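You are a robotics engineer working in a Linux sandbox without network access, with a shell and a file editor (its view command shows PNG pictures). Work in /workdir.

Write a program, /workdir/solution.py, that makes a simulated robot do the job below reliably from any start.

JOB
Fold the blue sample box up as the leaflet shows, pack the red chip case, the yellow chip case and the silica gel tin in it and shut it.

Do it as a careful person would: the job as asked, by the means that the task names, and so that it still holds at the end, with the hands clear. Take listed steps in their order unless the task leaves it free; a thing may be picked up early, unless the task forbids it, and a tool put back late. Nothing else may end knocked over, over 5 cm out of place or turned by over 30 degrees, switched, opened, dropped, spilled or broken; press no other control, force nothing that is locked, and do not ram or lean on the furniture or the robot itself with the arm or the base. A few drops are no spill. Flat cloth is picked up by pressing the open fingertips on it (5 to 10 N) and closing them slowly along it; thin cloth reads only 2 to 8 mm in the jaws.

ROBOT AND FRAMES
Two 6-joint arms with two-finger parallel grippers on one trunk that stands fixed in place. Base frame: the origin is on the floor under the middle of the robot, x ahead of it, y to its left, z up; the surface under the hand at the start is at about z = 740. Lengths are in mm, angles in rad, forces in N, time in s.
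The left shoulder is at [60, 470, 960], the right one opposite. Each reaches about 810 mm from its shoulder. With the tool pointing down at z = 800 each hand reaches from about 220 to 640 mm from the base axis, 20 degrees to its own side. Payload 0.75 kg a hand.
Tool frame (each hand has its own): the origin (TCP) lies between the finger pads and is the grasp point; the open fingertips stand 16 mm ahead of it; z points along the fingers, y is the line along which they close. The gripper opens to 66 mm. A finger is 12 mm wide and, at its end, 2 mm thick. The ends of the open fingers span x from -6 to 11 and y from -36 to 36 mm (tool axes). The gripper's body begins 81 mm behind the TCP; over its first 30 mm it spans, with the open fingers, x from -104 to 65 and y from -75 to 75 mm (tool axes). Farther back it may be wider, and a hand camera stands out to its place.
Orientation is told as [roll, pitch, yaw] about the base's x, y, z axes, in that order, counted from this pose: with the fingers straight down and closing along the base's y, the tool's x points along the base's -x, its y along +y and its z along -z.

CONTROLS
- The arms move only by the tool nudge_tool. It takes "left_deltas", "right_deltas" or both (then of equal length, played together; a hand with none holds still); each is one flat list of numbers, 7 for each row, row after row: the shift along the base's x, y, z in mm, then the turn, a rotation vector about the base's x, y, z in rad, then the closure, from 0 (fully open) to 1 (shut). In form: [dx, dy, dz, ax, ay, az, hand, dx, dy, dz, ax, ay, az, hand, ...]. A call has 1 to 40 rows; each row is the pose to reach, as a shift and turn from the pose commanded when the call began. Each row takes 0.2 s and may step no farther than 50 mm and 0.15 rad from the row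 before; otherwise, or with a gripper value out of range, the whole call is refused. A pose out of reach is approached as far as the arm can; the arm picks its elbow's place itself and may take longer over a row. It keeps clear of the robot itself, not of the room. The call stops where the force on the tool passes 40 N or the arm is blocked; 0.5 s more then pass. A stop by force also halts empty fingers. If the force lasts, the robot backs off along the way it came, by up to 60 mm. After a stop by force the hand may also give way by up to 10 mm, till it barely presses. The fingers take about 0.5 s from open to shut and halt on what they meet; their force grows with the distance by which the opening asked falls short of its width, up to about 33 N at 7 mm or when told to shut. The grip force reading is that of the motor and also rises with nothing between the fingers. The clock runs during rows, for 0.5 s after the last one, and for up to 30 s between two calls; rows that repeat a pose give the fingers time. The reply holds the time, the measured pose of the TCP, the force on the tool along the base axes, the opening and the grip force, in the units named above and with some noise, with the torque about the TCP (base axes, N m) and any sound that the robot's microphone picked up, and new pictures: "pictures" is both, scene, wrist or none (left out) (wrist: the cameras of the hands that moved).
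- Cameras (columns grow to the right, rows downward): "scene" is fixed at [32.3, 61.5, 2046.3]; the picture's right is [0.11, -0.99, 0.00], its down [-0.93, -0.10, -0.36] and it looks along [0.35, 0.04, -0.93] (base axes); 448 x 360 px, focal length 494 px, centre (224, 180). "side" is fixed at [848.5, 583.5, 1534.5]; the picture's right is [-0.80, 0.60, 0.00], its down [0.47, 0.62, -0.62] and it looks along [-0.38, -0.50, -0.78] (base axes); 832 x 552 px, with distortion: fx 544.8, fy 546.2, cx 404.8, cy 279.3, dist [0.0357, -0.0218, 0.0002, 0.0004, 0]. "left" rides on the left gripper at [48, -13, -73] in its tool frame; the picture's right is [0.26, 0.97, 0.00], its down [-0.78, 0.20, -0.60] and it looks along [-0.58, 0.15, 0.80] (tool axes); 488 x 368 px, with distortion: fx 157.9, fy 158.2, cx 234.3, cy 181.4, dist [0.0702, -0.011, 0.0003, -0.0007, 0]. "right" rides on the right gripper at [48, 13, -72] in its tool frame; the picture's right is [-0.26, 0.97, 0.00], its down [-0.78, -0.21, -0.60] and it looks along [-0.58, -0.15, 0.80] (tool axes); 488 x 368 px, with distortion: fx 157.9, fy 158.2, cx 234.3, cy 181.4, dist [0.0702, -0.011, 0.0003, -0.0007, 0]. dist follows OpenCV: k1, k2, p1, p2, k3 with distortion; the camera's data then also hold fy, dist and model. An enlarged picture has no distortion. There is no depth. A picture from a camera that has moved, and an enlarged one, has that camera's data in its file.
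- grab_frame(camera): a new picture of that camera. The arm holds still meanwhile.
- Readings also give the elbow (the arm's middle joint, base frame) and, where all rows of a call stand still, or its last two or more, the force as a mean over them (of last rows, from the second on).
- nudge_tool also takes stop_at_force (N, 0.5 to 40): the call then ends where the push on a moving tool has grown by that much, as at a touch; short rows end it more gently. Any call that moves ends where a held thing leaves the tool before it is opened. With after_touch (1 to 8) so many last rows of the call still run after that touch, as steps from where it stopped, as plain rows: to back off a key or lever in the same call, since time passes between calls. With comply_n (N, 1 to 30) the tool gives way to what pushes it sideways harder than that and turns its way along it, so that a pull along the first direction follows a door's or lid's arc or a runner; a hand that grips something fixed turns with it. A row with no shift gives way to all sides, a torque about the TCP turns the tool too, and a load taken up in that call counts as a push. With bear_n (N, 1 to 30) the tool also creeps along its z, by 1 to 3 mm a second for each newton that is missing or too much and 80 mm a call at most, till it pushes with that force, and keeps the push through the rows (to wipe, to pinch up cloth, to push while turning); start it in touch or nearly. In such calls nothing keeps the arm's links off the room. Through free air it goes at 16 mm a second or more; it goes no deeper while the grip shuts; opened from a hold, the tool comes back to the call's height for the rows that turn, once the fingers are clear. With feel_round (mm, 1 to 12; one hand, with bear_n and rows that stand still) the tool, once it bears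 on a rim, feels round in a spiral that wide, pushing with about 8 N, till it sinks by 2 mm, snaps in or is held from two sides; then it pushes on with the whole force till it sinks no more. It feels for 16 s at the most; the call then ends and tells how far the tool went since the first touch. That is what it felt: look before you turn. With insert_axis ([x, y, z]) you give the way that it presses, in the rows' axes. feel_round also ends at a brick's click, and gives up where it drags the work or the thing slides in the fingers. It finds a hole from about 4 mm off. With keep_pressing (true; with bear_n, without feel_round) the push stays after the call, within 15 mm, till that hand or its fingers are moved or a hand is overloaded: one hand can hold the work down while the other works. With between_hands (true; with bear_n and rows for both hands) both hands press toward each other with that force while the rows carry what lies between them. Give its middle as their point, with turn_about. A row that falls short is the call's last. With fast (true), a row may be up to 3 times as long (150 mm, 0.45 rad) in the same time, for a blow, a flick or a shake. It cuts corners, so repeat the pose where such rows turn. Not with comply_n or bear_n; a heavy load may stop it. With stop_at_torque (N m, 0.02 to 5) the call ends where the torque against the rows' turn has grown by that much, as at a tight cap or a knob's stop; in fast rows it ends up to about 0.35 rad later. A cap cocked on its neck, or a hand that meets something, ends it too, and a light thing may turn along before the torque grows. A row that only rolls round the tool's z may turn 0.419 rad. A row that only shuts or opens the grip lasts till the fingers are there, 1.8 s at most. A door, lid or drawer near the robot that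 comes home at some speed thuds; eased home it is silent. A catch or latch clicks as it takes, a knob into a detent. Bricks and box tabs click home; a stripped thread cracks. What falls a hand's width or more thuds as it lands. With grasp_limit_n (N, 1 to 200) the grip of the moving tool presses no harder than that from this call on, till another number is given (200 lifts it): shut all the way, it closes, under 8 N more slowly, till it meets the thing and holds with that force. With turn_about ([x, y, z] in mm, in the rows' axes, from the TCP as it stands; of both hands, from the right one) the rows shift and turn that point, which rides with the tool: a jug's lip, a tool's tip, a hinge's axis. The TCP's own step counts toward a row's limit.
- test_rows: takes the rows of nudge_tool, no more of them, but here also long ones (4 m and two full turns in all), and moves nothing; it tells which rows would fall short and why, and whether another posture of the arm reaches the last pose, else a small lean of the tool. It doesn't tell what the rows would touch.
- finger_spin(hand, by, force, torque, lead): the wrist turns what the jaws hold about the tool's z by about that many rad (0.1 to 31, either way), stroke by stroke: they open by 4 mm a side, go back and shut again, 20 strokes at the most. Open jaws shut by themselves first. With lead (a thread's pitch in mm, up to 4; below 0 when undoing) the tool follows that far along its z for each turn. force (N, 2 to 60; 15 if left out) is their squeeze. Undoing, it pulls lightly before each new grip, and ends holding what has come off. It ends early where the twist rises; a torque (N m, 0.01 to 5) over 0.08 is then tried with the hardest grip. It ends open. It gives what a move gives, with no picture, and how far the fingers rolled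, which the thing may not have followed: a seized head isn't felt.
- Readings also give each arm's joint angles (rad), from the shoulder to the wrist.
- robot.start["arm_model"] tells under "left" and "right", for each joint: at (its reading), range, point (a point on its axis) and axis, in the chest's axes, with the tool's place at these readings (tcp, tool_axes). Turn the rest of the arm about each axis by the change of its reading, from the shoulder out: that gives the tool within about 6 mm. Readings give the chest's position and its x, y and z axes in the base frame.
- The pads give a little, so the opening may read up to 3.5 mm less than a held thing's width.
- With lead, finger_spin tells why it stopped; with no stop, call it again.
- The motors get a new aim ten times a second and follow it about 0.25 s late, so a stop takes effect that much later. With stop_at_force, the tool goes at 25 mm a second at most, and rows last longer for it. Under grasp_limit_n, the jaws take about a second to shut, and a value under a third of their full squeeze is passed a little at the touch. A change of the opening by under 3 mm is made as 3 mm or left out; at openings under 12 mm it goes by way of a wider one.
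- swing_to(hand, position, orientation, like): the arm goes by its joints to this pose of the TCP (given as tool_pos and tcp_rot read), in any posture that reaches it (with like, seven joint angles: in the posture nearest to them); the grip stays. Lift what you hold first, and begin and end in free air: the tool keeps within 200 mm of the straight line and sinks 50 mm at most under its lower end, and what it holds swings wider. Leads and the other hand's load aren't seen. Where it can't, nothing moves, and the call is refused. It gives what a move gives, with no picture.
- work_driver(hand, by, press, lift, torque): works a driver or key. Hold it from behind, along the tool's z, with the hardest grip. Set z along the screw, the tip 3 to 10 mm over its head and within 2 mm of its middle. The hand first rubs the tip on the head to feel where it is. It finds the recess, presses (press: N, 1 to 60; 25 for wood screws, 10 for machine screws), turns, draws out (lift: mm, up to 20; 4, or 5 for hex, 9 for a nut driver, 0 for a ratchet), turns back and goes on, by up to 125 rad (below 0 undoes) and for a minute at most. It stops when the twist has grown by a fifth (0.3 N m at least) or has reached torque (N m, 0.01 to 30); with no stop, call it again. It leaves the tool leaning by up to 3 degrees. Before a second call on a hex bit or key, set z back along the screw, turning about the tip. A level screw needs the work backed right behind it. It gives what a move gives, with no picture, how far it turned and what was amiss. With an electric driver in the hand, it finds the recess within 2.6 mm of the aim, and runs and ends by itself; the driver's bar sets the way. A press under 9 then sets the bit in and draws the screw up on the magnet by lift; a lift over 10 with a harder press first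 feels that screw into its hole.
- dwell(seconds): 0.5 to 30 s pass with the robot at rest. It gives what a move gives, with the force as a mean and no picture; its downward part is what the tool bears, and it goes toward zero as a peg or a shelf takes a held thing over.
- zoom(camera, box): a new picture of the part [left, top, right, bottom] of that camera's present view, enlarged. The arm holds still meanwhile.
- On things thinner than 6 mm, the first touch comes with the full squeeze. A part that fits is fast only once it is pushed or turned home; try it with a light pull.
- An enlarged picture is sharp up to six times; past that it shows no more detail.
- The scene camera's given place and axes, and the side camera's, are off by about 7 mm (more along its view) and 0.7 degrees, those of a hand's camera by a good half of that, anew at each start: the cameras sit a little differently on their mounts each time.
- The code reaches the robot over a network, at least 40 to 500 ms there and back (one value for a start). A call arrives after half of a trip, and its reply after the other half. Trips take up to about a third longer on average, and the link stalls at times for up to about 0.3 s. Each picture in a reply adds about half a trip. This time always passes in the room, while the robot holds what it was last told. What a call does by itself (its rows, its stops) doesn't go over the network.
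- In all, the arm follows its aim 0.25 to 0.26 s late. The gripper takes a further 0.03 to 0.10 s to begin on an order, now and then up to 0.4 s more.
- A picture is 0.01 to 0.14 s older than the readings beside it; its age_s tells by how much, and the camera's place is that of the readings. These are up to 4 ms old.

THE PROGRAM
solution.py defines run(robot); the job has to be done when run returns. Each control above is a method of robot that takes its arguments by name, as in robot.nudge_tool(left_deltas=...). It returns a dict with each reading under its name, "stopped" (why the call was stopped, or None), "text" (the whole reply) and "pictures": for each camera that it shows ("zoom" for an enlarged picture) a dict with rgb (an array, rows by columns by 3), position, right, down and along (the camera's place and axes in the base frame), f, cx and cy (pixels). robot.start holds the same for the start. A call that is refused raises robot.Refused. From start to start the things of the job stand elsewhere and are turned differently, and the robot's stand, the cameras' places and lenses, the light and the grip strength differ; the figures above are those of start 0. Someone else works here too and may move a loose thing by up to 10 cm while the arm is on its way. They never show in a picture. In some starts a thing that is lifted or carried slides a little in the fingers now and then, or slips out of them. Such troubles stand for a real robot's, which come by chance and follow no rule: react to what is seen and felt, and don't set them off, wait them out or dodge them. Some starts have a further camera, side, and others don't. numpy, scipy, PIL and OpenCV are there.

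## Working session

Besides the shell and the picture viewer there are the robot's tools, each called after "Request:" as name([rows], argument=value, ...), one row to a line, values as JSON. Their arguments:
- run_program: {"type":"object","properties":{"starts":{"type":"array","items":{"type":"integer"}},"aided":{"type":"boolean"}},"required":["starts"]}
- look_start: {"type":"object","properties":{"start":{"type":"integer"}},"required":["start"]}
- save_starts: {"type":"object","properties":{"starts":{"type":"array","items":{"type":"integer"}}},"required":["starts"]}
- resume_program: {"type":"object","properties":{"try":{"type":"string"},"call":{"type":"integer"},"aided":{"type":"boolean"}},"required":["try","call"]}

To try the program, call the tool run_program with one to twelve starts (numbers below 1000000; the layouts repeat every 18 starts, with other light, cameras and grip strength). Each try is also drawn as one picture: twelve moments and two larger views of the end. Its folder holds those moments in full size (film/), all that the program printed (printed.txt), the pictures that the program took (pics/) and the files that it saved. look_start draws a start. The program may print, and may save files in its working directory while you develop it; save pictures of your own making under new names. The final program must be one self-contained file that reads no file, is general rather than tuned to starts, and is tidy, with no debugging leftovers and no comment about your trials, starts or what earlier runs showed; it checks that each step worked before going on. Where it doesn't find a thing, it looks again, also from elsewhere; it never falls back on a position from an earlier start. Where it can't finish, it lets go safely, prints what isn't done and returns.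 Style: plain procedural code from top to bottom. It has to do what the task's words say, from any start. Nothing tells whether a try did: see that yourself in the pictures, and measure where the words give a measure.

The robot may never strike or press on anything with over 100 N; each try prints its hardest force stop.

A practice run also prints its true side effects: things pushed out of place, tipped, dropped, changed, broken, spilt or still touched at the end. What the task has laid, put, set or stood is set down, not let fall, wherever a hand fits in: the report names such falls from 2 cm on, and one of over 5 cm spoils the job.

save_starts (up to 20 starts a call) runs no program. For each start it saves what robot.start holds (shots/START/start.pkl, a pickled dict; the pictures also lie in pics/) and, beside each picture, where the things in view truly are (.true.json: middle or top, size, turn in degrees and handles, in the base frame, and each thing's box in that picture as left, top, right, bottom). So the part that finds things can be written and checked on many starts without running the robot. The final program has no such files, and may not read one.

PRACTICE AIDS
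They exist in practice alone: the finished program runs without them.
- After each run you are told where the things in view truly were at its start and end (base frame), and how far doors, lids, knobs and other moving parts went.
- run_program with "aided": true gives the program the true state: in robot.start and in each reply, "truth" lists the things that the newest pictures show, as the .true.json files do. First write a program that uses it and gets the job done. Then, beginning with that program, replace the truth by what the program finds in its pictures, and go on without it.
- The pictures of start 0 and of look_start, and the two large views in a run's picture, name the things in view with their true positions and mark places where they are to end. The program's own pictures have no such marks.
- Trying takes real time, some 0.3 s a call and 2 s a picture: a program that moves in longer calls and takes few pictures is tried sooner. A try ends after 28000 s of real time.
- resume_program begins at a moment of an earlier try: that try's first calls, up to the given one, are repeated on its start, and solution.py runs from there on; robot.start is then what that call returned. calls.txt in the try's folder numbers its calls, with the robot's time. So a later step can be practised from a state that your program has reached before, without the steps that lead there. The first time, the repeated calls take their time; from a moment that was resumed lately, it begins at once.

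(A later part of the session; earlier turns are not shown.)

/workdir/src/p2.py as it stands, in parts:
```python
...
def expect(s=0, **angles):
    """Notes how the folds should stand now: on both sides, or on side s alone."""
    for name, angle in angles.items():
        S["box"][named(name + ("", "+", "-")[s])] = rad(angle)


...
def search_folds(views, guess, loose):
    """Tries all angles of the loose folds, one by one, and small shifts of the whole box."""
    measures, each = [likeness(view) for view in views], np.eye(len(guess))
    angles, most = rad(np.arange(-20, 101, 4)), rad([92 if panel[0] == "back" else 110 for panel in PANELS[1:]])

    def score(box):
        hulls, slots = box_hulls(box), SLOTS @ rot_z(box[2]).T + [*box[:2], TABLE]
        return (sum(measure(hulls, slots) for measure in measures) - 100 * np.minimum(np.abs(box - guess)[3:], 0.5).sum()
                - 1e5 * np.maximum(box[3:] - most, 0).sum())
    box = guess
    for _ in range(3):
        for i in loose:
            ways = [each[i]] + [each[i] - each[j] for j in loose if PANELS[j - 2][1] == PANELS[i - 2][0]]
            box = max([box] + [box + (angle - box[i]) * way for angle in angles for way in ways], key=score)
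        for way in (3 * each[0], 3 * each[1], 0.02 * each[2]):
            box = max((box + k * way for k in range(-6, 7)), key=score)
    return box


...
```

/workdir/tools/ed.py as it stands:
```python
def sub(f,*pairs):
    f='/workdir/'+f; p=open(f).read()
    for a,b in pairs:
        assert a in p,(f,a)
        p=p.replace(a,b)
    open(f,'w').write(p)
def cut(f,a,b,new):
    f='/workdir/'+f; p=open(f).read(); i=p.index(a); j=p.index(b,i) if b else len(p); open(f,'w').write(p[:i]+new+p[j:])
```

```bash
cd /workdir && cat src/p5.py
```

```text
# ---------------------------------------------------------------- holding and carrying the box

SIDES_STATION = (386, 6, -40)
FRONT_STATION = (412, 8, -4)
LID_STATION = (295, 0, -90)
SHUT_STATION = (400, -20, -15)
BACK_CREASE = (0, 86.6, CARD / 2)


def above(p, R, gap, height=160):
    """A way point over p, reached through free air."""
    return to([p[0], p[1], max(p[2], TABLE + height)], R, gap, step=40, free=True)


def rise(hand, height=110):
    p = tip_now(hand)[0]
    return [to(p, step=4), to([p[0], p[1], max(p[2], TABLE + height)], step=20)]


def hold(p, R, gap, force=20):
    """Both fingertips come down on the card and hold it to the table."""
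    return [above(p, R, gap), to(p + 40 * UP, step=25), to(p + 9 * UP, step=12), to(p, push=-force * UP, step=4)]


def pad_pose(crease, out, along, reach, lean, flip):
    """A panel between the pads: the hand comes over its free edge, leaning along the crease, to reach mm from it."""
    c, n = cos_sin(lean)
    return crease + reach * out, tool(n * along - c * out, flip * along)


def side_pose(s, fold, v, depth, lean, flip, z=CARD / 2):
    c, n = cos_sin(fold)
    return pad_pose(B(s * 81.5, v, z), D(s * c, 0, n), D(0, 1, 0), 51.2 - depth, lean, flip)


def take_card(poses):
    """Each hand goes on to its pose and shuts on the card there."""
    move({h: [to(*pose, step=9), to(*pose, gap=0)] for h, pose in poses.items()}, rest=3, grasp_limit_n=200)
    require(all(0.8 < S["gap"][h] < 8 for h in poses), "the card is not between the pads")


def take_side(hand, s, *grip):
    """Takes a standing side from above; gives the hand's pose on it for a depth of the grip."""
    v, lean, flip = grip
    fold = folds("side")[int(s > 0)]
    p, R = side_pose(s, fold, v, -35, lean, flip)
    move({hand: [above(p, R, 40, 125), to(p, step=25)]})
    take_card({hand: side_pose(s, fold, v, 28, lean, flip)})
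    return lambda depth=28: side_pose(s, 90, v, depth, lean, flip)


def leave(pose, gap=36):
    """Opens the pads and draws them off the card."""
    return [to(*pose(), step=5), to(*pose(), gap=gap), to(*pose(-40), step=14)]


def carry(goal):
    """Slides the box to the goal, held by whichever side and hand leave the most room."""
    way, near = way_to(goal, 5), rim_points(S["box"])

    def room(hand, s, v, lean, flip):
        lay()
        margins = [ease(hand, *side_pose(s, 90, v, 28, lean, flip), near)]
        for place, depth in [(way[0], -40), *((place, 28) for place in way[1:]), (way[-1], -40)]:
            lay(place)
            margins.append(ease(hand, *side_pose(s, 90, v, depth, lean, flip)))
        return min(margins) - 0.2 * abs(v - 10) - 0.2 * abs(lean)
    hand, s, *grip = max(product(HANDS, (-1, 1), (-20, 10, 40), (-45, -25, 0, 25, 45), (-1, 1)), key=lambda option: room(*option))
    lay()
    pose, route = take_side(hand, s, *grip), []
    for place in way:
        lay(place, 4)
        route.append(to(*pose(), step=15))
    move({hand: route})
    S["box"][:3] = goal
    lay()
    move({hand: leave(pose)})


def bring(place):
    """Sees to it that the box stands at this station."""
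    goal = station(*place)
    for _ in range(3):
        if np.linalg.norm(goal[:2] - S["box"][:2]) < 14 and abs(wrap(goal[2] - S["box"][2])) < rad(5):
            return lay()
        carry(goal)
        look()
    raise Trouble("the box does not follow the hand")


# ---------------------------------------------------------------- the sides

def slot_pose(heading, tilt, ahead=-1.3, z=0.3):
    """The lower corners of the fingertips stand on either side of the strip between the slots, so far ahead of their middle."""
    c, n = cos_sin(tilt)
    return B(0, SLOTS[0, 0, 1] + np.sign(heading) * (ahead + 5.5 * c), z + 5.5 * n), A(heading, tilt, 0)


def slot_lean(hand, heading):
    return max(((heading, tilt) for tilt in (30, 25, 20)), key=lambda lean: min(ease(hand, *slot_pose(*lean)), 6))


def pinch(hand, lean, holder, spots):
    """While the holder keeps the blank still at one of these spots, the fingertips slide into the slots and shut."""
    holds = [(B(*spot, 4), A(swerve - lean[0], tilt, roll))
             for spot, swerve, tilt, roll in product(spots, (0, -25, 25, -50, 50), (35, 20, 50), (180, 0))]
    move({holder: hold(*max(holds, key=lambda pose: min(ease(holder, *pose), 20)), 30)})
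    p, backward = slot_pose(*lean)[0], D(0, -np.sign(lean[0]), 0)
    for pull in (7, 12, 3):
        move({hand: hold(*slot_pose(*lean, 4.5, 2.3), OPEN, 10) + [to(p + 1.5 * backward + UP, push=pull * backward - 10 * UP, step=1)]})
        move({hand: [to(p, push=-12 * UP, step=1), to(p, gap=40, push=-12 * UP)]}, rest=4, grasp_limit_n=14)
        if 48 < S["gap"][hand] < 57:
            return move({holder: rise(holder) + withdraw(holder)[1:]})
        move({hand: rise(hand)})
    raise Trouble("the fingertips missed the slots")


def fetch_blank():
    """The hand nearer the lid takes a blank that the other cannot pinch to the middle of the table."""
    lid_hand, front_hand = roles()
    lean = slot_lean(lid_hand, -90)
    pinch(lid_hand, lean, front_hand, ((0, -170), (105, -115), (-105, -115)))
    route = [to(*slot_pose(*lean), step=4)]
    for place in way_to(station(*FRONT_STATION), 4):
        lay(place, 8)
        route.append(to(*slot_pose(*lean), step=9))
    move({lid_hand: route})
    S["box"][:3] = station(*FRONT_STATION)
    lay()
    p = slot_pose(*lean, z=1.5)[0]
    move({lid_hand: [to(p, step=4), to(p, gap=62), to(p + 50 * UP, step=10)]})
    survey()


def lift_blank():
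    """Picks the flat blank up by the strip between its slots, and carries it to the station for the sides."""
    lid_hand, front_hand = roles()
    if ease(front_hand, *slot_pose(*slot_lean(front_hand, 90))) < 4:
        fetch_blank()
    lean = slot_lean(front_hand, 90)
    pinch(front_hand, lean, lid_hand, ((0, 110), (0, 250)))
    move({front_hand: [to(*slot_pose(*lean), step=4), to(*slot_pose(*lean, z=23), step=8)]})
    S["box"][:3] = station(*SIDES_STATION)
    lay()
    move({front_hand: [to(B(0, -75, 30), A(90, 27, 0), step=9)]})
    require(S["gap"][front_hand] > 48, "the blank slipped out of the fingers")


def crease_sides():
    """Each hand takes a side of the lifted blank; they lay its floor on the table and fold the sides up."""
    lid_hand, front_hand = roles()
    lift_blank()

    def near(fold, z, depth=25):
        return side_pose(-1, fold, 0, depth, -40, -1, z)

    def far(fold, z, depth=25):
        return side_pose(1, fold, 0, depth, 30, -1, z)
    lay(None, 80, 14, 10, (0, -75, 0))
    move({front_hand: [to(B(0, -75, 0), A(90, 38, 0), step=8)],
          lid_hand: [to(*near(5, 30, -45), 40, free=True), to(*near(5, 1, -15), step=15)]})
    take_card({lid_hand: near(5, 1)})
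    move({front_hand: [to(B(0, -75, 0), gap=60), to(B(0, -90, 50), step=15), to(B(80, -150, 100), step=30)]})
    lay(None, 85)
    move({lid_hand: [to(*near(5, 1), step=8)], front_hand: [to(*far(25, 0, -70), OPEN, free=True), to(*far(25, -50, -25), step=15)]})
    take_card({front_hand: far(25, -50)})
    lay()
    hands = ((lid_hand, near), (front_hand, far))
    move({h: [to(*pose(fold, z)) for fold, z in ((30, 45), (40, 35), (50, 25), (60, 12), (70, 4), (82, 3), (95, 3))] for h, pose in hands})
    expect(side=50)
    move({h: [to(*pose(fold, 2)) for fold in (85, 75, 65)] + leave(lambda depth=25: pose(58, 2, depth)) for h, pose in hands})


def bearing(crease, s, fold, r, force=0, **options):
    """The shut fingertips bear on a side or a wing that is folded so far, r from this point of its crease."""
    c, n = cos_sin(fold)
    return to(B(s * (crease[0] + r * c + 3 * n), crease[1], CARD / 2 + r * n - 3 * c), push=force * D(-s * n, 0, c), **options)


def press_sides():
    """One hand holds the floor down while the other pushes a side in far enough to spring back upright."""
    bring(SIDES_STATION)
    for pusher, holder, s, now in zip(roles(), roles()[::-1], (-1, 1), folds("side")):
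        at = partial(bearing, (81.5, 0), s)
        if now < 85:
            move({holder: hold(B(-26 * s, 0, 4), A(10 - 90 * s, 28, 180), 36, 25),
                  pusher: [above(B(s * 150, 0, 0), A(54 + 90 * s, 44, 90 * s), 0), to(B(s * 150, 0, 70), step=25), to(B(s * 140, 0, 22), step=15)]})
            move({pusher: [at(fold, 42, np.interp(fold, (50, 90, 130, 140), (0, 3, 4, 7)), step=8) for fold in range(40, 141, 10)]}, rest=2)
            expect(s, side=88, front_ear=-13, back_ear=-13)
            for fold, force in ((146, 16), (149, 27 if now > 70 else 23)):
                move({pusher: [at(fold, 42, force, step=0.6)]}, rest=2)
            move({pusher: [at(fold, 42, force, step=12) for fold, force in ((140, 4), (125, 2), (110, 1), (95, 0), (80, 0), (70, 0))]
                  + [to(B(s * 130, 0, 130), step=25)]})
            move({holder: rise(holder, 130), pusher: withdraw(pusher)})


# ---------------------------------------------------------------- the ears and the front wall

def ear_pose(s, e, fold, away=0):
    """The flank of the shut fingers bears on the ear of side s at end e, folded so."""
    R = tool(D(0.2 * s + 0.1, -0.35 * e, -1), D(0, -e, 0))
    c, n = cos_sin(fold)
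    out, normal, z = D(-s * n, e * c, 0), D(s * c, e * n, 0), 26
    tips = block((-5.5, 5.5), (-2, 2), (0,)) @ R.T
    edges = block((-27.5, 27.5), (-23, 23), (-61,)) @ R.T - tips
    tops = tips + edges * ((47 - z - tips[:, 2]) / edges[:, 2])[:, None]
    return (B(81.5 * s, 83.2 * e, z) + (42 - tops.mean(0) @ out) * out
            + (CARD / 2 + away - (np.vstack([tips, tops]) @ normal).min()) * normal), R


def fold_ears(name, e, pusher, holder):
    """Sweeps the ears at one end in, far past square, while the other hand keeps their side upright."""
    bring(FRONT_STATION)
    for s, now in zip((-1, 1), folds(name)):
        if now < 78:
            pose, first = take_side(holder, s, -30 * e, 35 * e, -e), min(now - 19, 40)
            p, R = ear_pose(s, e, first, 8)
            move({holder: [to(*pose(), push=D(2 * s, 0, -6))], pusher: [above(p, R, 0, 120), to(p + 40 * UP, step=25), to(p, step=15)]})
            move({pusher: [to(*ear_pose(s, e, fold), step=8) for fold in np.linspace(first + 10, 164, 16)]}, rest=2)
            expect(s, **{name: 88})
            move({pusher: [to(*ear_pose(s, e, fold, 3), step=15) for fold in np.linspace(164, 65, 6)]
                  + [to(ear_pose(s, e, 65, 3)[0] + D(0, 40 * e, 90), step=20)]})
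            move({holder: leave(pose)})


def fold_front_ears():
    fold_ears("front_ear", -1, *roles()[::-1])


def fold_back_ears():
    fold_ears("back_ear", 1, *roles())


def front_point(fold, r):
    c, n = cos_sin(fold)
    return -86.6 - r * c, CARD / 2 + r * n


def one_tip(finger, v, z, tilt, gap, **options):
    """The leading (1) or the trailing (-1) fingertip of the hand at the front wall goes here."""
    c, n = cos_sin(tilt)
    return to(B(34, v, z) - finger * gap / 2 * D(0, c, n), A(94, tilt, 90), gap, **options)


def hold_floor():
    return hold(B(-24, 24, 4), A(-80, 28, 180), 36)


def crease_front():
    """One hand lifts the front end on to a finger of the other, which then raises the wall."""
    bring(FRONT_STATION)
    lid_hand, front_hand = roles()
    pose = take_side(lid_hand, -1, -20, -25, 1)
    ready, under = one_tip(-1, -240, 10, 55, OPEN, step=20), one_tip(-1, -170, 9, 55, OPEN, step=10)
    lay(None, 0, 5, 0, (0, 342, 0))
    move({lid_hand: [to(*pose(), step=6)], front_hand: [above(ready["p"], ready["R"], OPEN, 130), ready]})
    move({front_hand: [under]})
    lay(None, 8)
    move({lid_hand: leave(pose)})
    lay()
    move({lid_hand: rise(lid_hand, 130)[1:] + hold_floor()})
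    path = ((12, 88), (25, 88), (40, 84), (55, 78), (70, 74))
    move({front_hand: [one_tip(-1, *front_point(fold, r), 55, OPEN, step=7) for fold, r in path]})
    expect(front=34)
    move({front_hand: [one_tip(-1, *front_point(fold, r), 55, OPEN, step=14) for fold, r in path[3:0:-1]] + [one_tip(-1, -230, 25, 55, OPEN)]})
    move({lid_hand: rise(lid_hand)})


def crease_top(hand):
    """Raises the front wall, and bends what stands above the ears over them."""
    start = one_tip(1, -205, 25, 42, 0, step=20)
    move({hand: [above(start["p"], start["R"], 0, 130), start]})
    move({hand: [one_tip(1, *front_point(fold, r), tilt, 0, step=8) for fold, r, tilt in ((15, 98, 42), (28, 91, 42), (42, 83, 40), (55, 76, 35))]
          + [one_tip(1, -112, 72, 25, 0, step=6), one_tip(1, -100, 70, 12, 0, step=6), one_tip(1, -100, 70, 5, 36)]})
    move({hand: [one_tip(1, v, z, 5, 36, push=force * D(0, *cos_sin(-slope)), step=3) for v, z, force, slope in
                 ((-90, 70, 5, 0), (-83, 69.5, 10, 20), (-75, 66, 15, 50), (-70.5, 60, 17, 75), (-69, 53, 18, 95))]})
    move({hand: [one_tip(1, v, z, 5, 56, push=-4 * UP, step=6) for v, z in ((-55, 50), (-48, 40))]})


def raise_rolled_wall(hand):
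    """One finger raises a front wall that has sprung open again, and the other comes down on its inner wall."""
    start = one_tip(-1, -165, 16, 55, OPEN, step=20)
    move({hand: [above(start["p"], start["R"], OPEN, 130), start]})
    move({hand: [one_tip(-1, *front_point(fold, 38), 55, OPEN, step=7) for fold in (28, 45, 60, 75, 86)]
          + [one_tip(-1, -89.5, 36, tilt, gap, step=7) for tilt, gap in ((40, OPEN), (25, 60), (12, 52))]})


def curl(slope, r):
    """The leading fingertip bears on the inner wall, which stands slope degrees off the front wall, r from its crease."""
    c, n = cos_sin(slope)
    v = -80 + r * n + 1.4 * c
    return one_tip(1, v, 51.5 - r * c + 1.4 * n, 0, v + 92, push=-3 * D(0, c, n), step=5)


def roll_front():
    """Rolls the wall's top and the inner wall over the ears, squeezes them together and slides the tabs home."""
    bring(FRONT_STATION)
    lid_hand, front_hand = roles()
    move({lid_hand: hold_floor()})
    (crease_top if folds("top")[0] + folds("inner")[0] < 60 else raise_rolled_wall)(front_hand)
    expect(front=90, top=80, inner=100)
    move({front_hand: [curl(slope, r) for slope, r in ((60, 39), (46, 43), (34, 45.5), (22, 46.5))]})
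    for squeeze in (8, 14, 8):
        if S["clicks"] < 2:
            move({front_hand: [to(B(34, -83, 8), gap=0, step=3)]}, rest=4, grasp_limit_n=200)
            require(S["gap"][front_hand] < 12, "the inner wall does not go in")
            move({front_hand: [to(B(34, -83, 10), gap=16), to(B(34, -83, 20), step=5)]})
            move({front_hand: [to(B(34, -83, 20), gap=0)]}, rest=5, grasp_limit_n=squeeze)
            move({front_hand: [to(B(34, -83, 18), push=-10 * UP, step=2), to(B(34, -83, 12), push=-(10 + 0.8 * squeeze) * UP, step=1)]}, rest=2)
    move({front_hand: [to(B(34, -83, 16), gap=36), to(B(34, -83, 110), step=15)]})
    move({lid_hand: rise(lid_hand)})


# ---------------------------------------------------------------- the back wall and the lid

def crease_back():
    """Stands the tray up over its back wall, which stays on the table, and sets it down again."""
    expect(top=80, inner=100)
    bring(FRONT_STATION)
    lid_hand, front_hand = roles()
    pose = take_side(lid_hand, -1, 42, 25, 1)

    def pitched(pitch, z=0, **options):
        lay(None, z, pitch, 0, BACK_CREASE)
        return to(*pose(), **options)

    def under(pitch):
        lay(None, 0, pitch, 0, BACK_CREASE)
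        return B(-10, -65, -3 - 23 * np.tan(rad(max(62 - pitch, 0))))
    ready = [above(B(-10, -150, 0), A(95, 45, 90), 0, 130), to(B(-10, -135, 40), step=25), to(B(-10, -110, 10), step=15)]
    move({lid_hand: [pitched(21, 5, step=5)], front_hand: ready})
    move({front_hand: [to(under(21) + 4 * UP, step=10)]})
    expect(back=24)
    pitches = (30, 40, 50, 60, 70, 80, 92)
    move({lid_hand: [pitched(p, push=-7 * UP, step=20) for p in pitches], front_hand: [to(under(p), step=30) for p in pitches]})
    pitches = (80, 65, 50)
    move({lid_hand: [pitched(p, step=15) for p in pitches], front_hand: [to(under(p) + D(0, -1.5, -1) * (80 - p), step=40) for p in pitches]})
    lay()
    move({front_hand: [to(B(60, -170, 130), step=40)]})
    move({lid_hand: [pitched(p, 1, step=15) for p in (35, 15, 0)] + leave(pose)})


def lid_slope(share):
    """How steeply a point of the lid, this share of the way from its crease, stands over the back crease."""
    return folds("back")[0] + share * folds("lid")[0]


def crease_flap():
    """While one hand holds the tray, the other takes the flap and folds it over the lid."""
    bring(FRONT_STATION)
    lid_hand, front_hand = roles()
    pose, slope = take_side(front_hand, 1, 10, 25, -1), lid_slope(0.76)

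    def flap(back, fold, depth=24):
        lay(None, 0, -back, 0, BACK_CREASE)
        return pad_pose(B(-10, 300.4, CARD / 2), D(0, *cos_sin(fold)), D(1, 0, 0), 41.6 - depth, 15, -1)
    now = folds("flap")[0] + 0.24 * folds("lid")[0]
    p, R = flap(slope, now, -35)
    move({lid_hand: [above(p, R, OPEN, 230), to(p, step=25)]})
    take_card({lid_hand: flap(slope, now)})
    expect(flap=52)
    move({lid_hand: [to(*flap(back, fold), step=20) for back, fold in ((38, 25), (32, 50), (26, 75), (20, 105)) if fold > now]})
    move({lid_hand: [to(*flap(back, fold), step=20) for back, fold in ((28, 85), (36, 68))] + leave(lambda depth=24: flap(slope, 56, depth))})
    lay()
    move({front_hand: leave(pose)})


def crease_wings():
    """Each hand takes a wing and folds it up."""
    bring(LID_STATION)
    hands, slope = list(zip(roles(), (-1, 1), folds("wing"))), lid_slope(0.64)
    lay(None, 0, -slope, 0, BACK_CREASE)

    def wing(s, fold, depth=22):
        c, n = cos_sin(fold)
        return pad_pose(B(s * 77, 230, CARD / 2), D(s * c, 0, n), D(0, 1, 0), 43.1 - depth, 22 - slope, -1)
    move({h: [above(*wing(s, now + 18, -45), 50), to(*wing(s, now + 18, -25), step=20)] for h, s, now in hands})
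    take_card({h: wing(s, now + 18) for h, s, now in hands})
    expect(wing=52)
    pairs = ((30, 30), (45, 45), (60, 52), (80, 50), (102, 48), (80, 52), (62, 62), (52, 80), (48, 102))
    move({h: [to(*wing(s, pair[s > 0]), step=20) for pair in pairs] for h, s, _ in hands})
    move({h: [to(*wing(s, 58), step=20)] + leave(lambda depth=22: wing(s, 58, depth)) for h, s, _ in hands})


def press_wings():
    """One hand holds the lid flat while the other presses a wing down on it, so that it springs back square."""
    bring(LID_STATION)
    slope = lid_slope(0.5)

    def on_lid(share, off=4):
        c, n = cos_sin(slope * share)
        return B(0, 86.6 + 103 * c, off + 103 * n)
    for pusher, holder, s, now in zip(roles(), roles()[::-1], (-1, 1), folds("wing")):
        at = partial(bearing, (77, 218), s)
        if now < 86:
            move({holder: [above(on_lid(1), A(90 - 20 * s, 28, 180), 54), to(on_lid(1, 18), step=15)]
                  + [to(on_lid(share), step=10) for share in (1, 0.6, 0.3, 0)] + [to(on_lid(0), push=-25 * UP)],
                  pusher: [above(B(s * 170, 218, 0), A(90 + 75 * s, 42, 90 * s), 0, 130)]})
            expect(s, wing=93)
            move({pusher: [at(25, 70, step=20), at(25, 42, step=12)] + [at(fold, 31, force, step=8) for fold, force in
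                  ((35, 0), (50, 1), (70, 3), (90, 5), (115, 6), (135, 6), (150, 6), (170, 7))]}, rest=2)
            move({pusher: [at(fold, 31, force, step=12) for fold, force in ((150, 4), (125, 2), (100, 0), (70, 0))] + [at(65, 100, step=20)]})
            move({holder: [to(on_lid(share), step=12) for share in (0, 0.4, 0.8)] + [to(on_lid(1, 70), step=20), to(B(-s * 130, 200, 160))]})


def straddle(fold, force=0, stop=0, **options):
    """One fingertip bears on the lid, shut so far, and the other on the back wall behind it."""
    c, n = cos_sin(fold)
    upper, lower = np.array([86.6 - 42 * n + 1.5 * c, 52.3 + 42 * c + 1.5 * n]), np.array([89.0, 37])
    span = upper - lower
    return to(B(0, *(upper + lower) / 2), A(-82, np.degrees(np.arctan2(span[1], -span[0])), -90), np.linalg.norm(span),
              push=D(0, -force * c - stop, -force * n), **options)


def on_flap(lid, flap, force=0, off=0, **options):
    """The fingertips bear on the flap's face, with the lid shut and the flap folded so far."""
    (c, n), (fc, fn) = cos_sin(lid), cos_sin(lid + flap)
    off += CARD / 2 + 5.5 * abs(np.sin(rad(lid + flap - 135)))
    return to(B(0, 86.6 - 163 * n - 28 * fn + off * fc, 52.3 + 163 * c + 28 * fc + off * fn), A(90, 45, 180),
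              push=force * D(0, n, -c), **options)


def shut_lid():
    """One hand raises the back wall and lowers the lid; the other holds the box, tucks the flap in and presses the lid home."""
    bring(SHUT_STATION)
    lid_hand, front_hand = roles()
    flap = folds("flap")[0]
    move({front_hand: hold(B(0, -83, 54), A(90, 42, 180), 56), lid_hand: [above(B(0, 380, 0), A(-82, 84, -90), 0, 190), to(B(0, 350, 84))]})
    move({lid_hand: [to(B(0, 200, 84), step=15), to(B(0, 150, 88), push=D(0, -2, 0), step=10),
                     to(B(0, 150, 65), A(-82, 77, -90), 57, push=D(0, -2, 0), step=6), straddle(16, 2, 2, step=8), straddle(18, 2, 5, step=4)]})
    move({lid_hand: [straddle(fold, 3, 5, step=4) for fold in (24, 34, 42, 50, 60)] + [straddle(60, 3, 1)]})
    move({front_hand: [to(B(0, -83, 56), step=4), to(B(0, -125, 70), step=10), to(B(0, -125, 145), step=15), on_flap(60, flap, off=14, step=10)]})
    expect(back=88, lid=94, flap=86)
    for tuck in (((60, flap, 0), (60, 0.6 * flap + 44, 2), (61, 0.3 * flap + 77, 3), (63, 112, 4)), ((68, 115, 4), (73, 115, 4), (78, 113, 4))):
        move({front_hand: [on_flap(*stage, step=3) for stage in tuck], lid_hand: [straddle(lid, 4, force) for lid, _, force in tuck]})
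    move({lid_hand: [straddle(80, 12, 4)]})
    move({front_hand: [to(B(0, -100, 68), step=5), to(B(0, -95, 110), step=15), to(B(0, -55, 100), step=15)], lid_hand: [straddle(84, 12, 1)]})
    move({front_hand: [to(B(0, -55, 55), step=6), to(B(0, -55, 53), push=-15 * UP)], lid_hand: [straddle(86, 4), straddle(86)]})
    move({lid_hand: [to(B(0, 110, 110), step=12)]})
    move({front_hand: rise(front_hand)})
```

```bash
cd /workdir && cat src/p6.py src/p7.py src/tail.py; cat tools/build.py
```

```text
# ---------------------------------------------------------------- moving the things

BUSY = np.array([(200, -100), (300, -200), (430, -245), (520, -225), (655, 130), (655, 235), (560, 320), (380, 360), (240, 250)])


def on_thing(place, heading, tilt):
    R = attitude(heading, tilt, 0)
    return np.array([place[0], place[1], TABLE + 11.5]) + 5 * R[:, 2], R


def plan_transfer(name, goals):
    """The handiest way to take a thing and lay it at one of the goals: the hand, and its poses here and there."""
    others = [[x, y, TABLE] + block((-25, 0, 25), (-25, 0, 25), (18,)) @ rot_z(yaw).T for other, (x, y, yaw) in S["things"].items() if other != name]
    near = np.vstack([rim_points(S["box"]), S["tall"], *others])

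    def best(hand, places, tilt, gap):
        options = []
        for place in places:
            facing = np.arctan2(place[1] - 470 * SIGN[hand], place[0] - 60)
            room = min(20, 2 * (distance_to_things(place[:2], name) - 52))
            for heading in place[2] + rad(np.arange(0, 360, 15 if name == TIN else 90)):
                if abs(wrap(heading - facing)) < rad(125):
                    pose = on_thing(place, np.degrees(heading), tilt)
                    options.append((min(ease(hand, *pose, near, gap), room) - 2 * abs(wrap(heading - facing)), pose))
        return max(options, key=lambda option: option[0])
    plans = []
    for hand, tilt in product(HANDS, (-10, 0, 10, 20, 30, 40)):
        (here, taking), (there, laying) = best(hand, [S["things"][name]], tilt, OPEN), best(hand, goals(hand), tilt, THINGS[name] + 10)
        plans.append((min(here, there) + 0.2 * max(here, there) - 0.05 * abs(tilt - 10), hand, taking, laying))
    return max(plans, key=lambda plan: plan[0])[1:]


def look_down(hand, route, name, place, reach):
    """Follows the route and looks for the thing around this place."""
    x, y = place[:2]
    views = views_of(move({hand: route}, rest=2, pictures="wrist", grasp_limit_n=200))
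    return notice(name, views, np.arange(x - reach, x + reach, 1.5), np.arange(y - reach, y + reach, 1.5))


def pick_up(name, goals):
    """Takes the thing from where a last look shows it; gives the hand and its pose at the goal."""
    hand, (p, R), laying = plan_transfer(name, goals)
    for _ in range(4):
        hover, before, seen_from = p - 75 * R[:, 2], hand, (p, R)
        if not look_down(hand, withdraw(hand)[:1] + [above(hover, R, OPEN), to(hover)], name, p, 150):
            find_thing(name)
        hand, (p, R), laying = plan_transfer(name, goals)
        if hand != before:
            move({before: withdraw(before)})
        elif np.linalg.norm(p - seen_from[0]) < 20 and np.linalg.norm(turn_of(R @ seen_from[1].T)) < 0.6:
            move({hand: [to(p - 45 * R[:, 2], R, step=15), to(p, step=10)]})
            move({hand: [to(p, gap=0)]}, rest=5, grasp_limit_n=12)
            require(-6 < S["gap"][hand] - THINGS[name] < 3, f"the {name} is not between the pads")
            return hand, laying
    raise Trouble(f"the {name} does not stay where it is seen")


def transfer(name, goals, corner=None):
    """Carries a thing low over the table and the box, if need be round a corner, and lays it down."""
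    hand, (goal, R1) = pick_up(name, goals)
    (start, R0), rim = tip_now(hand), rim_points(S["box"])
    bend = (start + goal) / 2 if corner is None else corner(start)
    way = np.vstack([np.linspace(start, bend, 8), np.linspace(bend, goal, 6)[1:]])
    gaps = np.linalg.norm(way[:, None, :2] - rim[:, :2], axis=2)
    way[:, 2] = np.maximum((rim[:, 2] + 24 - 0.8 * np.maximum(gaps - 50, 0)).max(1), TABLE + 34)
    move({hand: [to(start, step=5)] + [to(p, turn(min(k / 8, 1) * turn_of(R1 @ R0.T)) @ R0, step=20) for k, p in enumerate(way)]})
    require(S["gap"][hand] > THINGS[name] - 8, f"the {name} slipped out of the fingers")
    floor = CARD * (panel_at((goal - B(0, 0, 0)) @ S["frame"][1]) < 99)
    move({hand: [to(goal + (floor + 14) * UP, step=10), to(goal + (floor - 1) * UP, push=-2 * UP, step=4)]})
    p = tip_now(hand)[0]
    move({hand: [to(p + UP, gap=THINGS[name] + 10)]}, rest=3)
    if not look_down(hand, [to(p + 25 * UP, step=10), to(p + 25 * UP - 60 * R1[:, 2], step=20), to(p + 25 * UP - 60 * R1[:, 2], gap=OPEN)], name, goal, 90):
        find_thing(name)


def clearance(places):
    """How far these places lie outside of all that the box and the hands will sweep."""
    swept = [rim_points(np.r_[place, S["box"][3:]])[:, :2] for place in way_to(station(*SIDES_STATION), 6)]
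    hull = cv2.convexHull(np.vstack([BUSY * [1, S["mirror"]], *swept]).astype(np.float32))
    return np.array([-cv2.pointPolygonTest(hull, (float(x), float(y)), True) for x, y in places])


def is_clear(name):
    return clearance([S["things"][name][:2]])[0] > 42


def clear_away(name):
    """Lays a thing aside, on bare table near by, where the folding will not reach it."""
    places = GRID[::4, ::4][(S["bare"][::4, ::4] > 35) & (distance_to_things(GRID[::4, ::4], name) > 85)]
    places = places[clearance(places) > 55]
    require(len(places), "there is no room on the table")

    def goals(hand):
        stretch = np.linalg.norm(places - [60, 470 * SIGN[hand]], axis=1)
        cost = np.linalg.norm(places - S["things"][name][:2], axis=1) + 5 * np.maximum(np.abs(stretch - 440) - 110, 0)
        x, y = places[cost.argmin()]
        return [np.array([x, y, np.arctan2(y - 470 * SIGN[hand], x - 60)])]
    transfer(name, goals)


def is_packed(name):
    u, v, _ = (np.r_[S["things"][name][:2], TABLE] - B(0, 0, 0)) @ S["frame"][1]
    return abs(u) < 52 and -42 < v < 60


def pack(name):
    """The chip cases go side by side at the front of the tray and the tin behind them, all clear of the wings and the flap."""
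    bring(LID_STATION)
    beside_another = any(is_packed(other) for other in THINGS if other != name)
    slots = [(0, 48)] if name == TIN else [(s * u, -15) for s in (-1, 1) for u in ((20, 30, 40) if beside_another else (40,))]

    def beside_tray(p):
        return B(np.clip((p - B(0, 0, 0)) @ D(1, 0, 0), -170, 170), 10, 0)
    transfer(name, lambda hand: [np.r_[B(u, v, 0)[:2], S["box"][2]] for u, v in slots], beside_tray)
# ---------------------------------------------------------------- the job

def begin(robot):
    S.update(robot=robot, things={}, q={}, gap={}, goal={}, aim={}, clicks=0, mirror=1, box=np.zeros(len(PANELS) + 2),
             grip={h: 0.0 for h in HANDS}, push={h: np.zeros(3) for h in HANDS}, errors=NO_ERRORS)
    take(robot.start)
    S["wide"] = make_view("scene", robot.start["pictures"]["scene"])
    for hand in HANDS:
        S["aim"][hand] = read_pose(robot.start, hand)


def let_go():
    """Lowers what is held, opens the fingers and draws them back, whatever they meet on the way."""
    def lower(hand, p, R):
        low = (np.vstack(BODY[hand]) @ R[2]).min() - TIP @ R[2] + p[2] - TABLE
        held = S["grip"][hand] > 0.3 and S["gap"][hand] > 0.8 and np.abs(R[2, 1]) < 0.5 or 0.8 < S["gap"][hand] < 8
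        return [to(p - held * np.clip(min(p[2] - TABLE - 30, low - 12), 0, 200) * UP, step=12)]

    def release(hand, p, R):
        return [to(p, gap=min(S["gap"][hand] + 24, OPEN) if S["gap"][hand] > 0.8 else None), to(p - 45 * R[:, 2], step=10)]
    for stage in (lower, release):
        for hand in HANDS:
            try:
                move({hand: stage(hand, *tip_now(hand))})
            except Trouble as trouble:
                print("While letting go:", trouble)


STEPS = (
    *((f"lay the {name} aside", partial(clear_away, name), (), partial(is_clear, name)) for name in THINGS),
    ("crease the sides", crease_sides, ("side",), lambda: folds("side").min() > 35),
    ("stand the sides up", press_sides, ("side", "front_ear", "back_ear"), lambda: folds("side").min() > 83),
    ("fold the front ears", fold_front_ears, ("front_ear", "side"), lambda: folds("front_ear").min() > 78),
    ("fold the back ears", fold_back_ears, ("back_ear", "side"), lambda: folds("back_ear").min() > 78),
    ("crease the front wall", crease_front, ("front", "top", "inner"), lambda: folds("front")[0] > 20),
    ("roll the front wall over", roll_front, ("front", "top", "inner"), lambda: S["clicks"] and folds("front")[0] > 80),
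    ("crease the back wall", crease_back, ("back",), lambda: lid_slope(0.76) > 14),
    ("fold the flap", crease_flap, ("back", "lid", "flap"), lambda: folds("flap")[0] > 35),
    ("crease the wings", crease_wings, ("back", "wing"), lambda: folds("wing").min() > 35),
    ("stand the wings up", press_wings, ("back", "wing"), lambda: folds("wing").min() > 86),
    *((f"pack the {name}", partial(pack, name), (), partial(is_packed, name)) for name in THINGS),
    ("shut the lid", shut_lid, ("back", "lid", "flap"), lambda: lid_slope(1) > 175))


def accomplish(title, step, loose, done):
    """Works at a step until the pictures show it done."""
    for _ in range(4):
        if done():
            return
        try:
            step()
        except Trouble as trouble:
            print(f"Trying to {title}: {trouble}. Looking again.")
            let_go()
        look(*loose)
    require(done(), f"four tries to {title} failed")


def prepare():
    for hand in HANDS:
        swing(hand, posture(hand, *aside(hand)))
    survey()
    survey_table()


def run(robot):
    begin(robot)
    left = list(STEPS)
    try:
        prepare()
        while left:
            accomplish(*left[0])
            left.pop(0)
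        print("The box is folded, packed and shut.")
    except Trouble as trouble:
        let_go()
        print(f"Gave up: {trouble}. Not done:", ", ".join(step[0] for step in left))


# ================================================================ DEV TAIL
import pickle, time, zlib
np.set_printoptions(suppress=True, precision=1, linewidth=200)
import builtins


def print(*a, loud=False):
    with open("log.txt", "a") as f: builtins.print(*a, file=f)
    if loud or str(a[0]).startswith(("Trying", "Gave", "GAVE", "DONE", "While")): builtins.print(*a)


def tag_of(step):
    f = step[1]
    return f.func.__name__ + "_" + f.args[0][:3] if hasattr(f, "func") else f.__name__


_notice = notice
def notice(name, views, *window):
    found = [spot(view, name, *window) for view in views]
    ok = _notice(name, views, *window)
    t = G["all"].get(name)
    place = max(found, key=lambda f: f[0])[1]
    print(f"  notice {name[:3]}", ok, " ".join(f"{f[0]:.2f}" for f in found), place * [1, 1, 57.3], *((t["centre"], t["yaw"], t["tilt"]) if t else ()))
    if window or not ok: dump("notice_" + name[:3], window=window)
    return ok
_run, _take, _move, _look, _make_view, _accomplish = run, take, move, look, make_view, accomplish
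T_NAMES = {"front": "front wall", "top": "wall top", "inner": "inner wall", "back": "back wall", "lid": "lid", "flap": "lid flap"}
G = {"n": 0, "step": "", "reply": {}, "truth": {}, "looks": 0, "pics": [], "readings": {}}


class Counter:
    def __init__(s, robot): s.r = robot; s.start = robot.start; s.Refused = robot.Refused
    def __getattr__(s, k):
        f = getattr(s.r, k)
        def g(**a): G["n"] += 1; return f(**a)
        return g


def take(reply):
    G["readings"].update({k: v for k, v in reply.items() if k not in ("pictures", "truth", "text")})
    if reply.get("truth"): G["truth"] = {t["name"].replace("blue sample box ", ""): t for t in reply["truth"]}; G.setdefault("all", {}).update(G["truth"])
    if reply.get("heard"): print("     heard", reply["heard"])
    if reply.get("stopped"): print("     STOP", reply["stopped"])
    return _take(reply)


def make_view(name, picture):
    v = _make_view(name, picture)
    G["pics"].append((name, {k: (cv2.imencode(".png", x)[1] if k == "rgb" else x) for k, x in picture.items()}, dict(S["q"]), dict(S["gap"])))
    return v


def true_box():
    T = G.get("all", {})
    if "blue sample box" not in T: return None
    b, box, names = T["blue sample box"], S["box"].copy(), dict(T_NAMES)
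    for s, t in zip("-+", ("left", "right")[::S["mirror"]]):
        names.update({"side" + s: t + " side", "front_ear" + s: t + " front ear", "back_ear" + s: t + " back ear", "wing" + s: t + " lid wing"})
    box[:3] = b["centre"][0], b["centre"][1], rad(b["yaw"])
    for k, n in names.items():
        if n in T: box[2 + PART[k]] = rad(T[n]["now"])
    return box


SHORT = [p[0].replace("front_ear", "fe").replace("back_ear", "be").replace("side", "s").replace("wing", "w").replace("front", "fr").replace("inner", "in") for p in PANELS[1:]]
def show(box):
    tilt = G.get("all", {}).get("blue sample box", {}).get("tilt")
    return f"({box[0]:.0f},{box[1]:.0f},{np.degrees(wrap(box[2])):.0f}){' tilt%d' % tilt if tilt else ''} " + " ".join(f"{n}{a:+.0f}".replace("++", "+ ").replace("-+", "- ") for n, a in zip(SHORT, np.degrees(box[3:])) if abs(a) > 1.5)


def dump(tag, **more):
    G["looks"] += 1
    pickle.dump({"pics": G["pics"], "S": {k: v for k, v in S.items() if k not in ("robot", "wide")}, "truth": true_box(), "things": G.get("all"), **more}, open(f"look_{G['looks']:02d}_{tag}.pkl", "wb"))
    G["pics"] = []


def move(routes, **options):
    reply = _move(routes, **options)
    if G["step"] in DEV["verbose"] or "all" in DEV["verbose"]:
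        if G["all"] and DEV["grab"]: order("grab_frame", camera="scene")
        r, s = G["readings"], f"  c{G['n']} t{G['readings']['time']:.0f}"
        for h in routes:
            g, R = S["goal"][h]; p, Rn = tip_now(h); flat = rot_z(S["box"][2]) * [S["mirror"], 1, 1]
            i = lambda v: "[" + ",".join(str(int(round(x))) for x in v @ flat) + "]"
            s += f" | {h[0]} {i(p - [*S['box'][:2], TABLE])} e{i(p - g)} F{i(np.array(r[h + '_ft_force']))} g{S['gap'][h]}"
        b = true_box()
        if b is not None:
            old = G.get("last", b * 0); G["last"] = b.copy(); c = b.copy(); c[3:] *= np.abs(b - old)[3:] > 0.02
            s += " | " + show(c)
        print(s)
    return reply


def look(*loose):
    guess, G["pics"], t0, verbose = S["box"].copy(), [], time.process_time(), DEV["verbose"]
    DEV["verbose"] = ()
    try:
        _look(*loose); failed = ""
    except Trouble as e:
        failed = "FAILED " + str(e)
        if not DEV["truth"]: dump(G["step"], guess=guess, loose=loose); raise
    finally:
        DEV["verbose"] = verbose
    b = true_box()
    dump(G["step"], guess=guess, loose=loose)
    if b is None: return print(f" look{G['looks']} t{G['readings']['time']:.0f}", show(S["box"]))
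    d = S["box"] - b; d[2] = wrap(d[2])
    print(f" look{G['looks']} t{G['readings']['time']:.0f}", show(b), f"| err {d[0]:.1f},{d[1]:.1f},{np.degrees(d[2]):.1f}", *[f"{n}:{a:+.0f}" for n, a in zip(SHORT, np.degrees(d[3:])) if abs(a) > 3.5], failed, f"cpu{time.process_time() - t0:.0f}")
    if DEV["truth"]:
        S["box"][3:] = b[3:]
        if np.hypot(*d[:2]) > 3 or abs(d[2]) > 0.03: S["box"][:3] = b[:3]
        lay()


def accomplish(title, step, loose, done):
    def once():
        ok = done()
        if not ok and G["tries"] >= DEV["tries"]: raise Trouble("DEV: no more tries")
        G["tries"] += 1
        return ok
    return _accomplish(title, step, loose, once)


def checkpoint(tag):
    pickle.dump({"S": {k: v for k, v in S.items() if k != "robot"}, "G": {k: v for k, v in G.items() if k != "pics"}}, open(f"cp_{tag}.pkl", "wb"))
    print(f"== {tag} call {G['n']}")


def run(robot):
    G["all"] = {}
    names = [tag_of(s) for s in STEPS]
    try:
        if DEV["resume"]:
            d = pickle.load(open(DEV["resume"], "rb")); S.update(d["S"]); G.update(d["G"]); S["robot"] = Counter(robot); take(robot.start)
            first = names.index(DEV["resume"].split("cp_")[-1][:-4])
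        else:
            begin(Counter(robot)); first = 0
            prepare()
            b = true_box(); dump("survey")
            print(" survey", show(S["box"]), "truth", b[:2] if b is not None else "", np.degrees(b[2]) if b is not None else "")
        for step in STEPS[first:]:
            G["step"] = tag_of(step); G["tries"] = 0
            checkpoint(G["step"])
            if G["step"] == DEV["stop"]: return
            accomplish(*step)
        print("DONE")
    except Trouble as trouble:
        print("GAVE UP", trouble)
"""build.py [final] | [resume=path] [verbose=a,b] [stop=step] [truth=0/1]"""
import sys,glob
src=''.join(open(f).read() for f in sorted(glob.glob('/workdir/src/p[0-9].py')))
open('/workdir/dev/final.py','w').write(src)
if 'final' not in sys.argv:
    a=dict(x.split('=') for x in sys.argv[1:])
    DEV={'resume':'/workdir/runs/'+a['resume'] if 'resume' in a else None,'verbose':tuple(a.get('verbose','none').split(',')),'stop':a.get('stop'),'truth':int(a.get('truth',0)),'tries':int(a.get('tries',9)),'grab':int(a.get('grab',1))}
    src+=open('/workdir/src/tail.py').read()+f'\nDEV = {DEV!r}\n'
    if 'extra' in a: src+=open(a['extra']).read()
compile(src,'solution','exec')
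open('/workdir/solution.py','w').write(src)
```

```bash
cd /workdir && cat tools/sec.sh; grep -v '^  c' runs/056_start3/log.txt | cut -c1-220; tools/sec.sh 056_start3 press_sides | cut -c1-220
```

```text
awk "/== $2/{f=1;next} /^==/{f=0} f" /workdir/runs/$1/log.txt | cut -c1-220 | tail -n +${4:-1} | head -${3:-30}
== press_sides call 103
 look7 t320 (382,-11,-139) s- 88 fe--22 be--22 s+ 91 fe+-34 be+-34 | err 4.6,4.5,-0.2 fe-:+17 be+:+42  cpu3
== fold_front_ears call 131
 look8 t340 (409,-12,-177) s- 88 fe--22 be--22 s+ 90 fe+-34 be+-34 | err 4.1,3.6,0.4 fe-:+17 be+:+42  cpu1
 look9 t408 (413,-10,-178) s- 89 fe- 86 be--22 s+ 90 fe+ 84 be+-34 | err 4.0,4.4,0.0 be+:+42  cpu2
== fold_back_ears call 167
 look10 t475 (414,-11,-178) s- 89 fe- 86 be- 84 s+ 90 fe+ 84 be+ 87 | err 4.7,3.7,0.4  cpu2
== crease_front call 193
 look11 t528 (414,-14,-178) fr+27 s- 88 fe- 86 be- 84 s+ 88 fe+ 84 be+ 87 | err 3.8,4.2,-0.5 top:+4  cpu2
== roll_front call 214
     heard click, click
 look12 t590 (415,-12,-178) fr+90 top+80 in+99 s- 90 fe- 90 be- 84 s+ 90 fe+ 90 be+ 87 | err 4.3,3.2,-0.5 top:-9  cpu2
== crease_back call 241
 look13 t628 (413,-14,-179) fr+90 top+80 in+99 back+30 s- 92 fe- 90 be- 88 s+ 90 fe+ 90 be+ 86 | err 4.5,3.9,-0.5 be-:-4  cpu1
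== crease_flap call 259
 look14 t664 (411,-12,-180) fr+90 top+80 in+99 back+28 flap+53 s- 92 fe- 90 be- 87 s+ 91 fe+ 90 be+ 87 | err 4.6,4.1,-0.1 fe-:-4  cpu2
== crease_wings call 275
 look15 t687 (290,-5,-91) fr+90 top+80 in+99 back+28 flap+53 s- 91 fe- 90 be- 87 s+ 91 fe+ 90 be+ 87 | err 2.6,4.5,0.0 fe-:-4  cpu1
 look16 t715 (287,0,-91) fr+90 top+80 in+99 back+26 flap+53 s- 91 fe- 90 be- 87 w- 49 s+ 91 fe+ 90 be+ 87 w+ 50 | err 3.5,5.1,-0.6 fe-:-4  cpu2
== press_wings call 296
 look17 t785 (289,0,-91) fr+90 top+80 in+99 back+25 flap+53 s- 91 fe- 90 be- 87 w- 91 s+ 91 fe+ 90 be+ 87 w+ 92 | err 3.7,4.7,-0.5 fe-:-4  cpu2
== pack_red call 316
  notice red True 0.92 [ 646.9 -309.    36. ] [647.0, -314.0, 749.0] -55.0 0
  notice red True 0.85 [278.8  48.3  87. ] [276.0, 44.0, 752.0] -2.0 0
 look20 t820 (289,0,-91) fr+90 top+80 in+99 back+25 flap+53 s- 91 fe- 90 be- 87 w- 91 s+ 91 fe+ 90 be+ 87 w+ 92 | err 3.6,4.9,-0.5 fe-:-4  cpu1
== pack_yel call 333
  notice yel True 0.92 [ 527.2 -391.2   12. ] [527.0, -396.0, 749.0] 102.0 0
Trying to pack the yellow chip case: the yellow chip case is not between the pads. Looking again.
 look22 t844 (289,0,-91) fr+90 top+80 in+99 back+25 flap+53 s- 91 fe- 90 be- 87 w- 91 s+ 91 fe+ 90 be+ 87 w+ 92 | err 3.7,5.0,-0.6 fe-:-4  cpu1
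  notice yel True 0.80 [ 570.1 -451.    18. ] [570.0, -462.0, 749.0] 103.0 0
  notice yel True 0.99 [ 573.9 -455.2   12. ] [570.0, -462.0, 749.0] 103.0 0
  notice yel True 0.96 [275.6 -12.2   0. ] [272.0, -16.0, 752.0] 179.0 0
 look26 t883 (289,0,-91) fr+90 top+80 in+99 back+25 flap+53 s- 91 fe- 90 be- 87 w- 91 s+ 91 fe+ 90 be+ 87 w+ 92 | err 3.7,5.1,-0.6 fe-:-4  cpu1
== pack_sil call 368
  notice sil True 0.91 [463.3 308.3   0. ] [459.0, 306.0, 748.0] -4.0 0
     STOP stopped in row 7 (left hand): the held thing left the tool; the commanded pose is now the measured one
Trying to pack the silica gel tin: stopped in row 7 (left hand): the held thing left the tool; the commanded pose is now the measured one. Looking again.
 look28 t909 (289,0,-91) fr+90 top+80 in+99 back+25 flap+53 s- 91 fe- 90 be- 87 w- 91 s+ 91 fe+ 90 be+ 87 w+ 92 | err 3.6,5.2,-0.6 fe-:-4 s+:+4  cpu1
  notice sil True 0.92 [498.7 305.1   0. ] [495.0, 302.0, 748.0] -5.0 0
  notice sil True 0.91 [499.5 304.8   0. ] [495.0, 302.0, 748.0] -5.0 0
  notice sil True 0.85 [341.5   5.3   0. ] [334.0, 2.0, 751.0] 8.0 0
 look32 t946 (289,0,-91) fr+90 top+80 in+99 back+25 flap+53 s- 91 fe- 90 be- 87 w- 91 s+ 91 fe+ 90 be+ 87 w+ 92 | err 3.7,5.2,-0.6 fe-:-4 s+:+4  cpu1
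== shut_lid call 403
 look33 t968 (396,15,-165) fr+90 top+80 in+99 back+25 flap+53 s- 90 fe- 90 be- 84 w- 91 s+ 91 fe+ 90 be+ 87 w+ 92 | err 5.2,4.0,-0.2 fe-:-4  cpu1
 look34 t1032 (390,21,-166) fr+90 top+80 in+99 back+88 lid+95 flap+85 s- 90 fe- 90 be- 90 w- 90 s+ 91 fe+ 90 be+ 90 w+ 91 | err 5.6,-1.5,0.3 back:+4 lid:-4 flap:-26 fe-:-4 be-:-4 be+:-4  cpu2
DONE
  c106 t258 | l [26,0,6] e[0,0,2] F[0,-6,30] g35.5 | r [-141,-1,19] e[-1,-1,-3] F[-1,0,-1] g0.0 | (382,-10,-139) 
  c108 t263 | r [-54,-2,27] e[-3,-2,-3] F[-8,0,6] g0.0 | (382,-10,-139) s- 142 fe--16 be--16
  c110 t266 | r [-51,-2,23] e[-2,-2,-4] F[-6,-1,10] g0.0 | (382,-10,-139) s- 150 fe--41 be--41
  c112 t269 | r [-50,-1,22] e[-3,-1,-3] F[-6,-2,10] g0.0 | (382,-10,-139) fe--46 be--45
  c114 t274 | r [-131,3,126] e[-1,3,-3] F[1,0,-1] g0.0 | (383,-10,-139) s- 88 fe--22 be--22
  c116 t281 | l [26,0,130] e[-1,0,0] F[0,-1,0] g35.5 | r [-296,200,224] e[0,1,-1] F[2,1,1] g65.9 | (383,-10,-139) 
  c119 t291 | r [-27,0,6] e[-1,0,2] F[-7,1,27] g34.6 | l [142,2,23] e[2,2,1] F[1,3,-2] g0.0 | (383,-10,-139) 
  c121 t296 | l [55,0,31] e[4,0,0] F[5,3,4] g0.0 | (383,-10,-139) s+ 138 fe+-7 be+-7
  c123 t300 | l [51,0,25] e[3,0,-3] F[8,4,7] g0.0 | (383,-10,-139) s+ 148 fe+-34 be+-34
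  c125 t303 | l [47,-2,21] e[0,-2,-5] F[10,5,10] g0.0 | (383,-10,-139) s+ 156 fe+-61 be+-61
  c127 t308 | l [133,0,132] e[3,0,2] F[1,4,0] g0.0 | (383,-10,-139) s+ 91 fe+-34 be+-34
  c129 t314 | r [-29,1,127] e[-2,1,-3] F[-2,0,-1] g34.9 | l [160,-330,225] e[1,2,0] F[1,3,1] g65.9 | (382,-11,-139) 
 look7 t320 (382,-11,-139) s- 88 fe--22 be--22 s+ 91 fe+-34 be+-34 | err 4.6,4.5,-0.2 fe-:+17 be+:+42  cpu3
```

```bash
cd /workdir && PYTHONPATH=tools python3 - <<'E'
from ed import *
sub('src/p5.py',("for fold, force in ((146, 16), (149, 27 if now > 70 else 23)):","for fold, force in ((145, 14), (148, 25 if now > 70 else 18)):"),
 ("min(now - 19, 40)","40 if now > 59 else min(now - 19, -32)"),
 ("expect(s, side=88, front_ear=-13, back_ear=-13)","expect(s, side=88, front_ear=-18, back_ear=-18)"))
sub('src/p2.py',("np.arange(-20, 101, 4)","np.arange(-36, 101, 4)"))
E
python3 tools/build.py verbose=all tries=3
```

```text
(no output)
```

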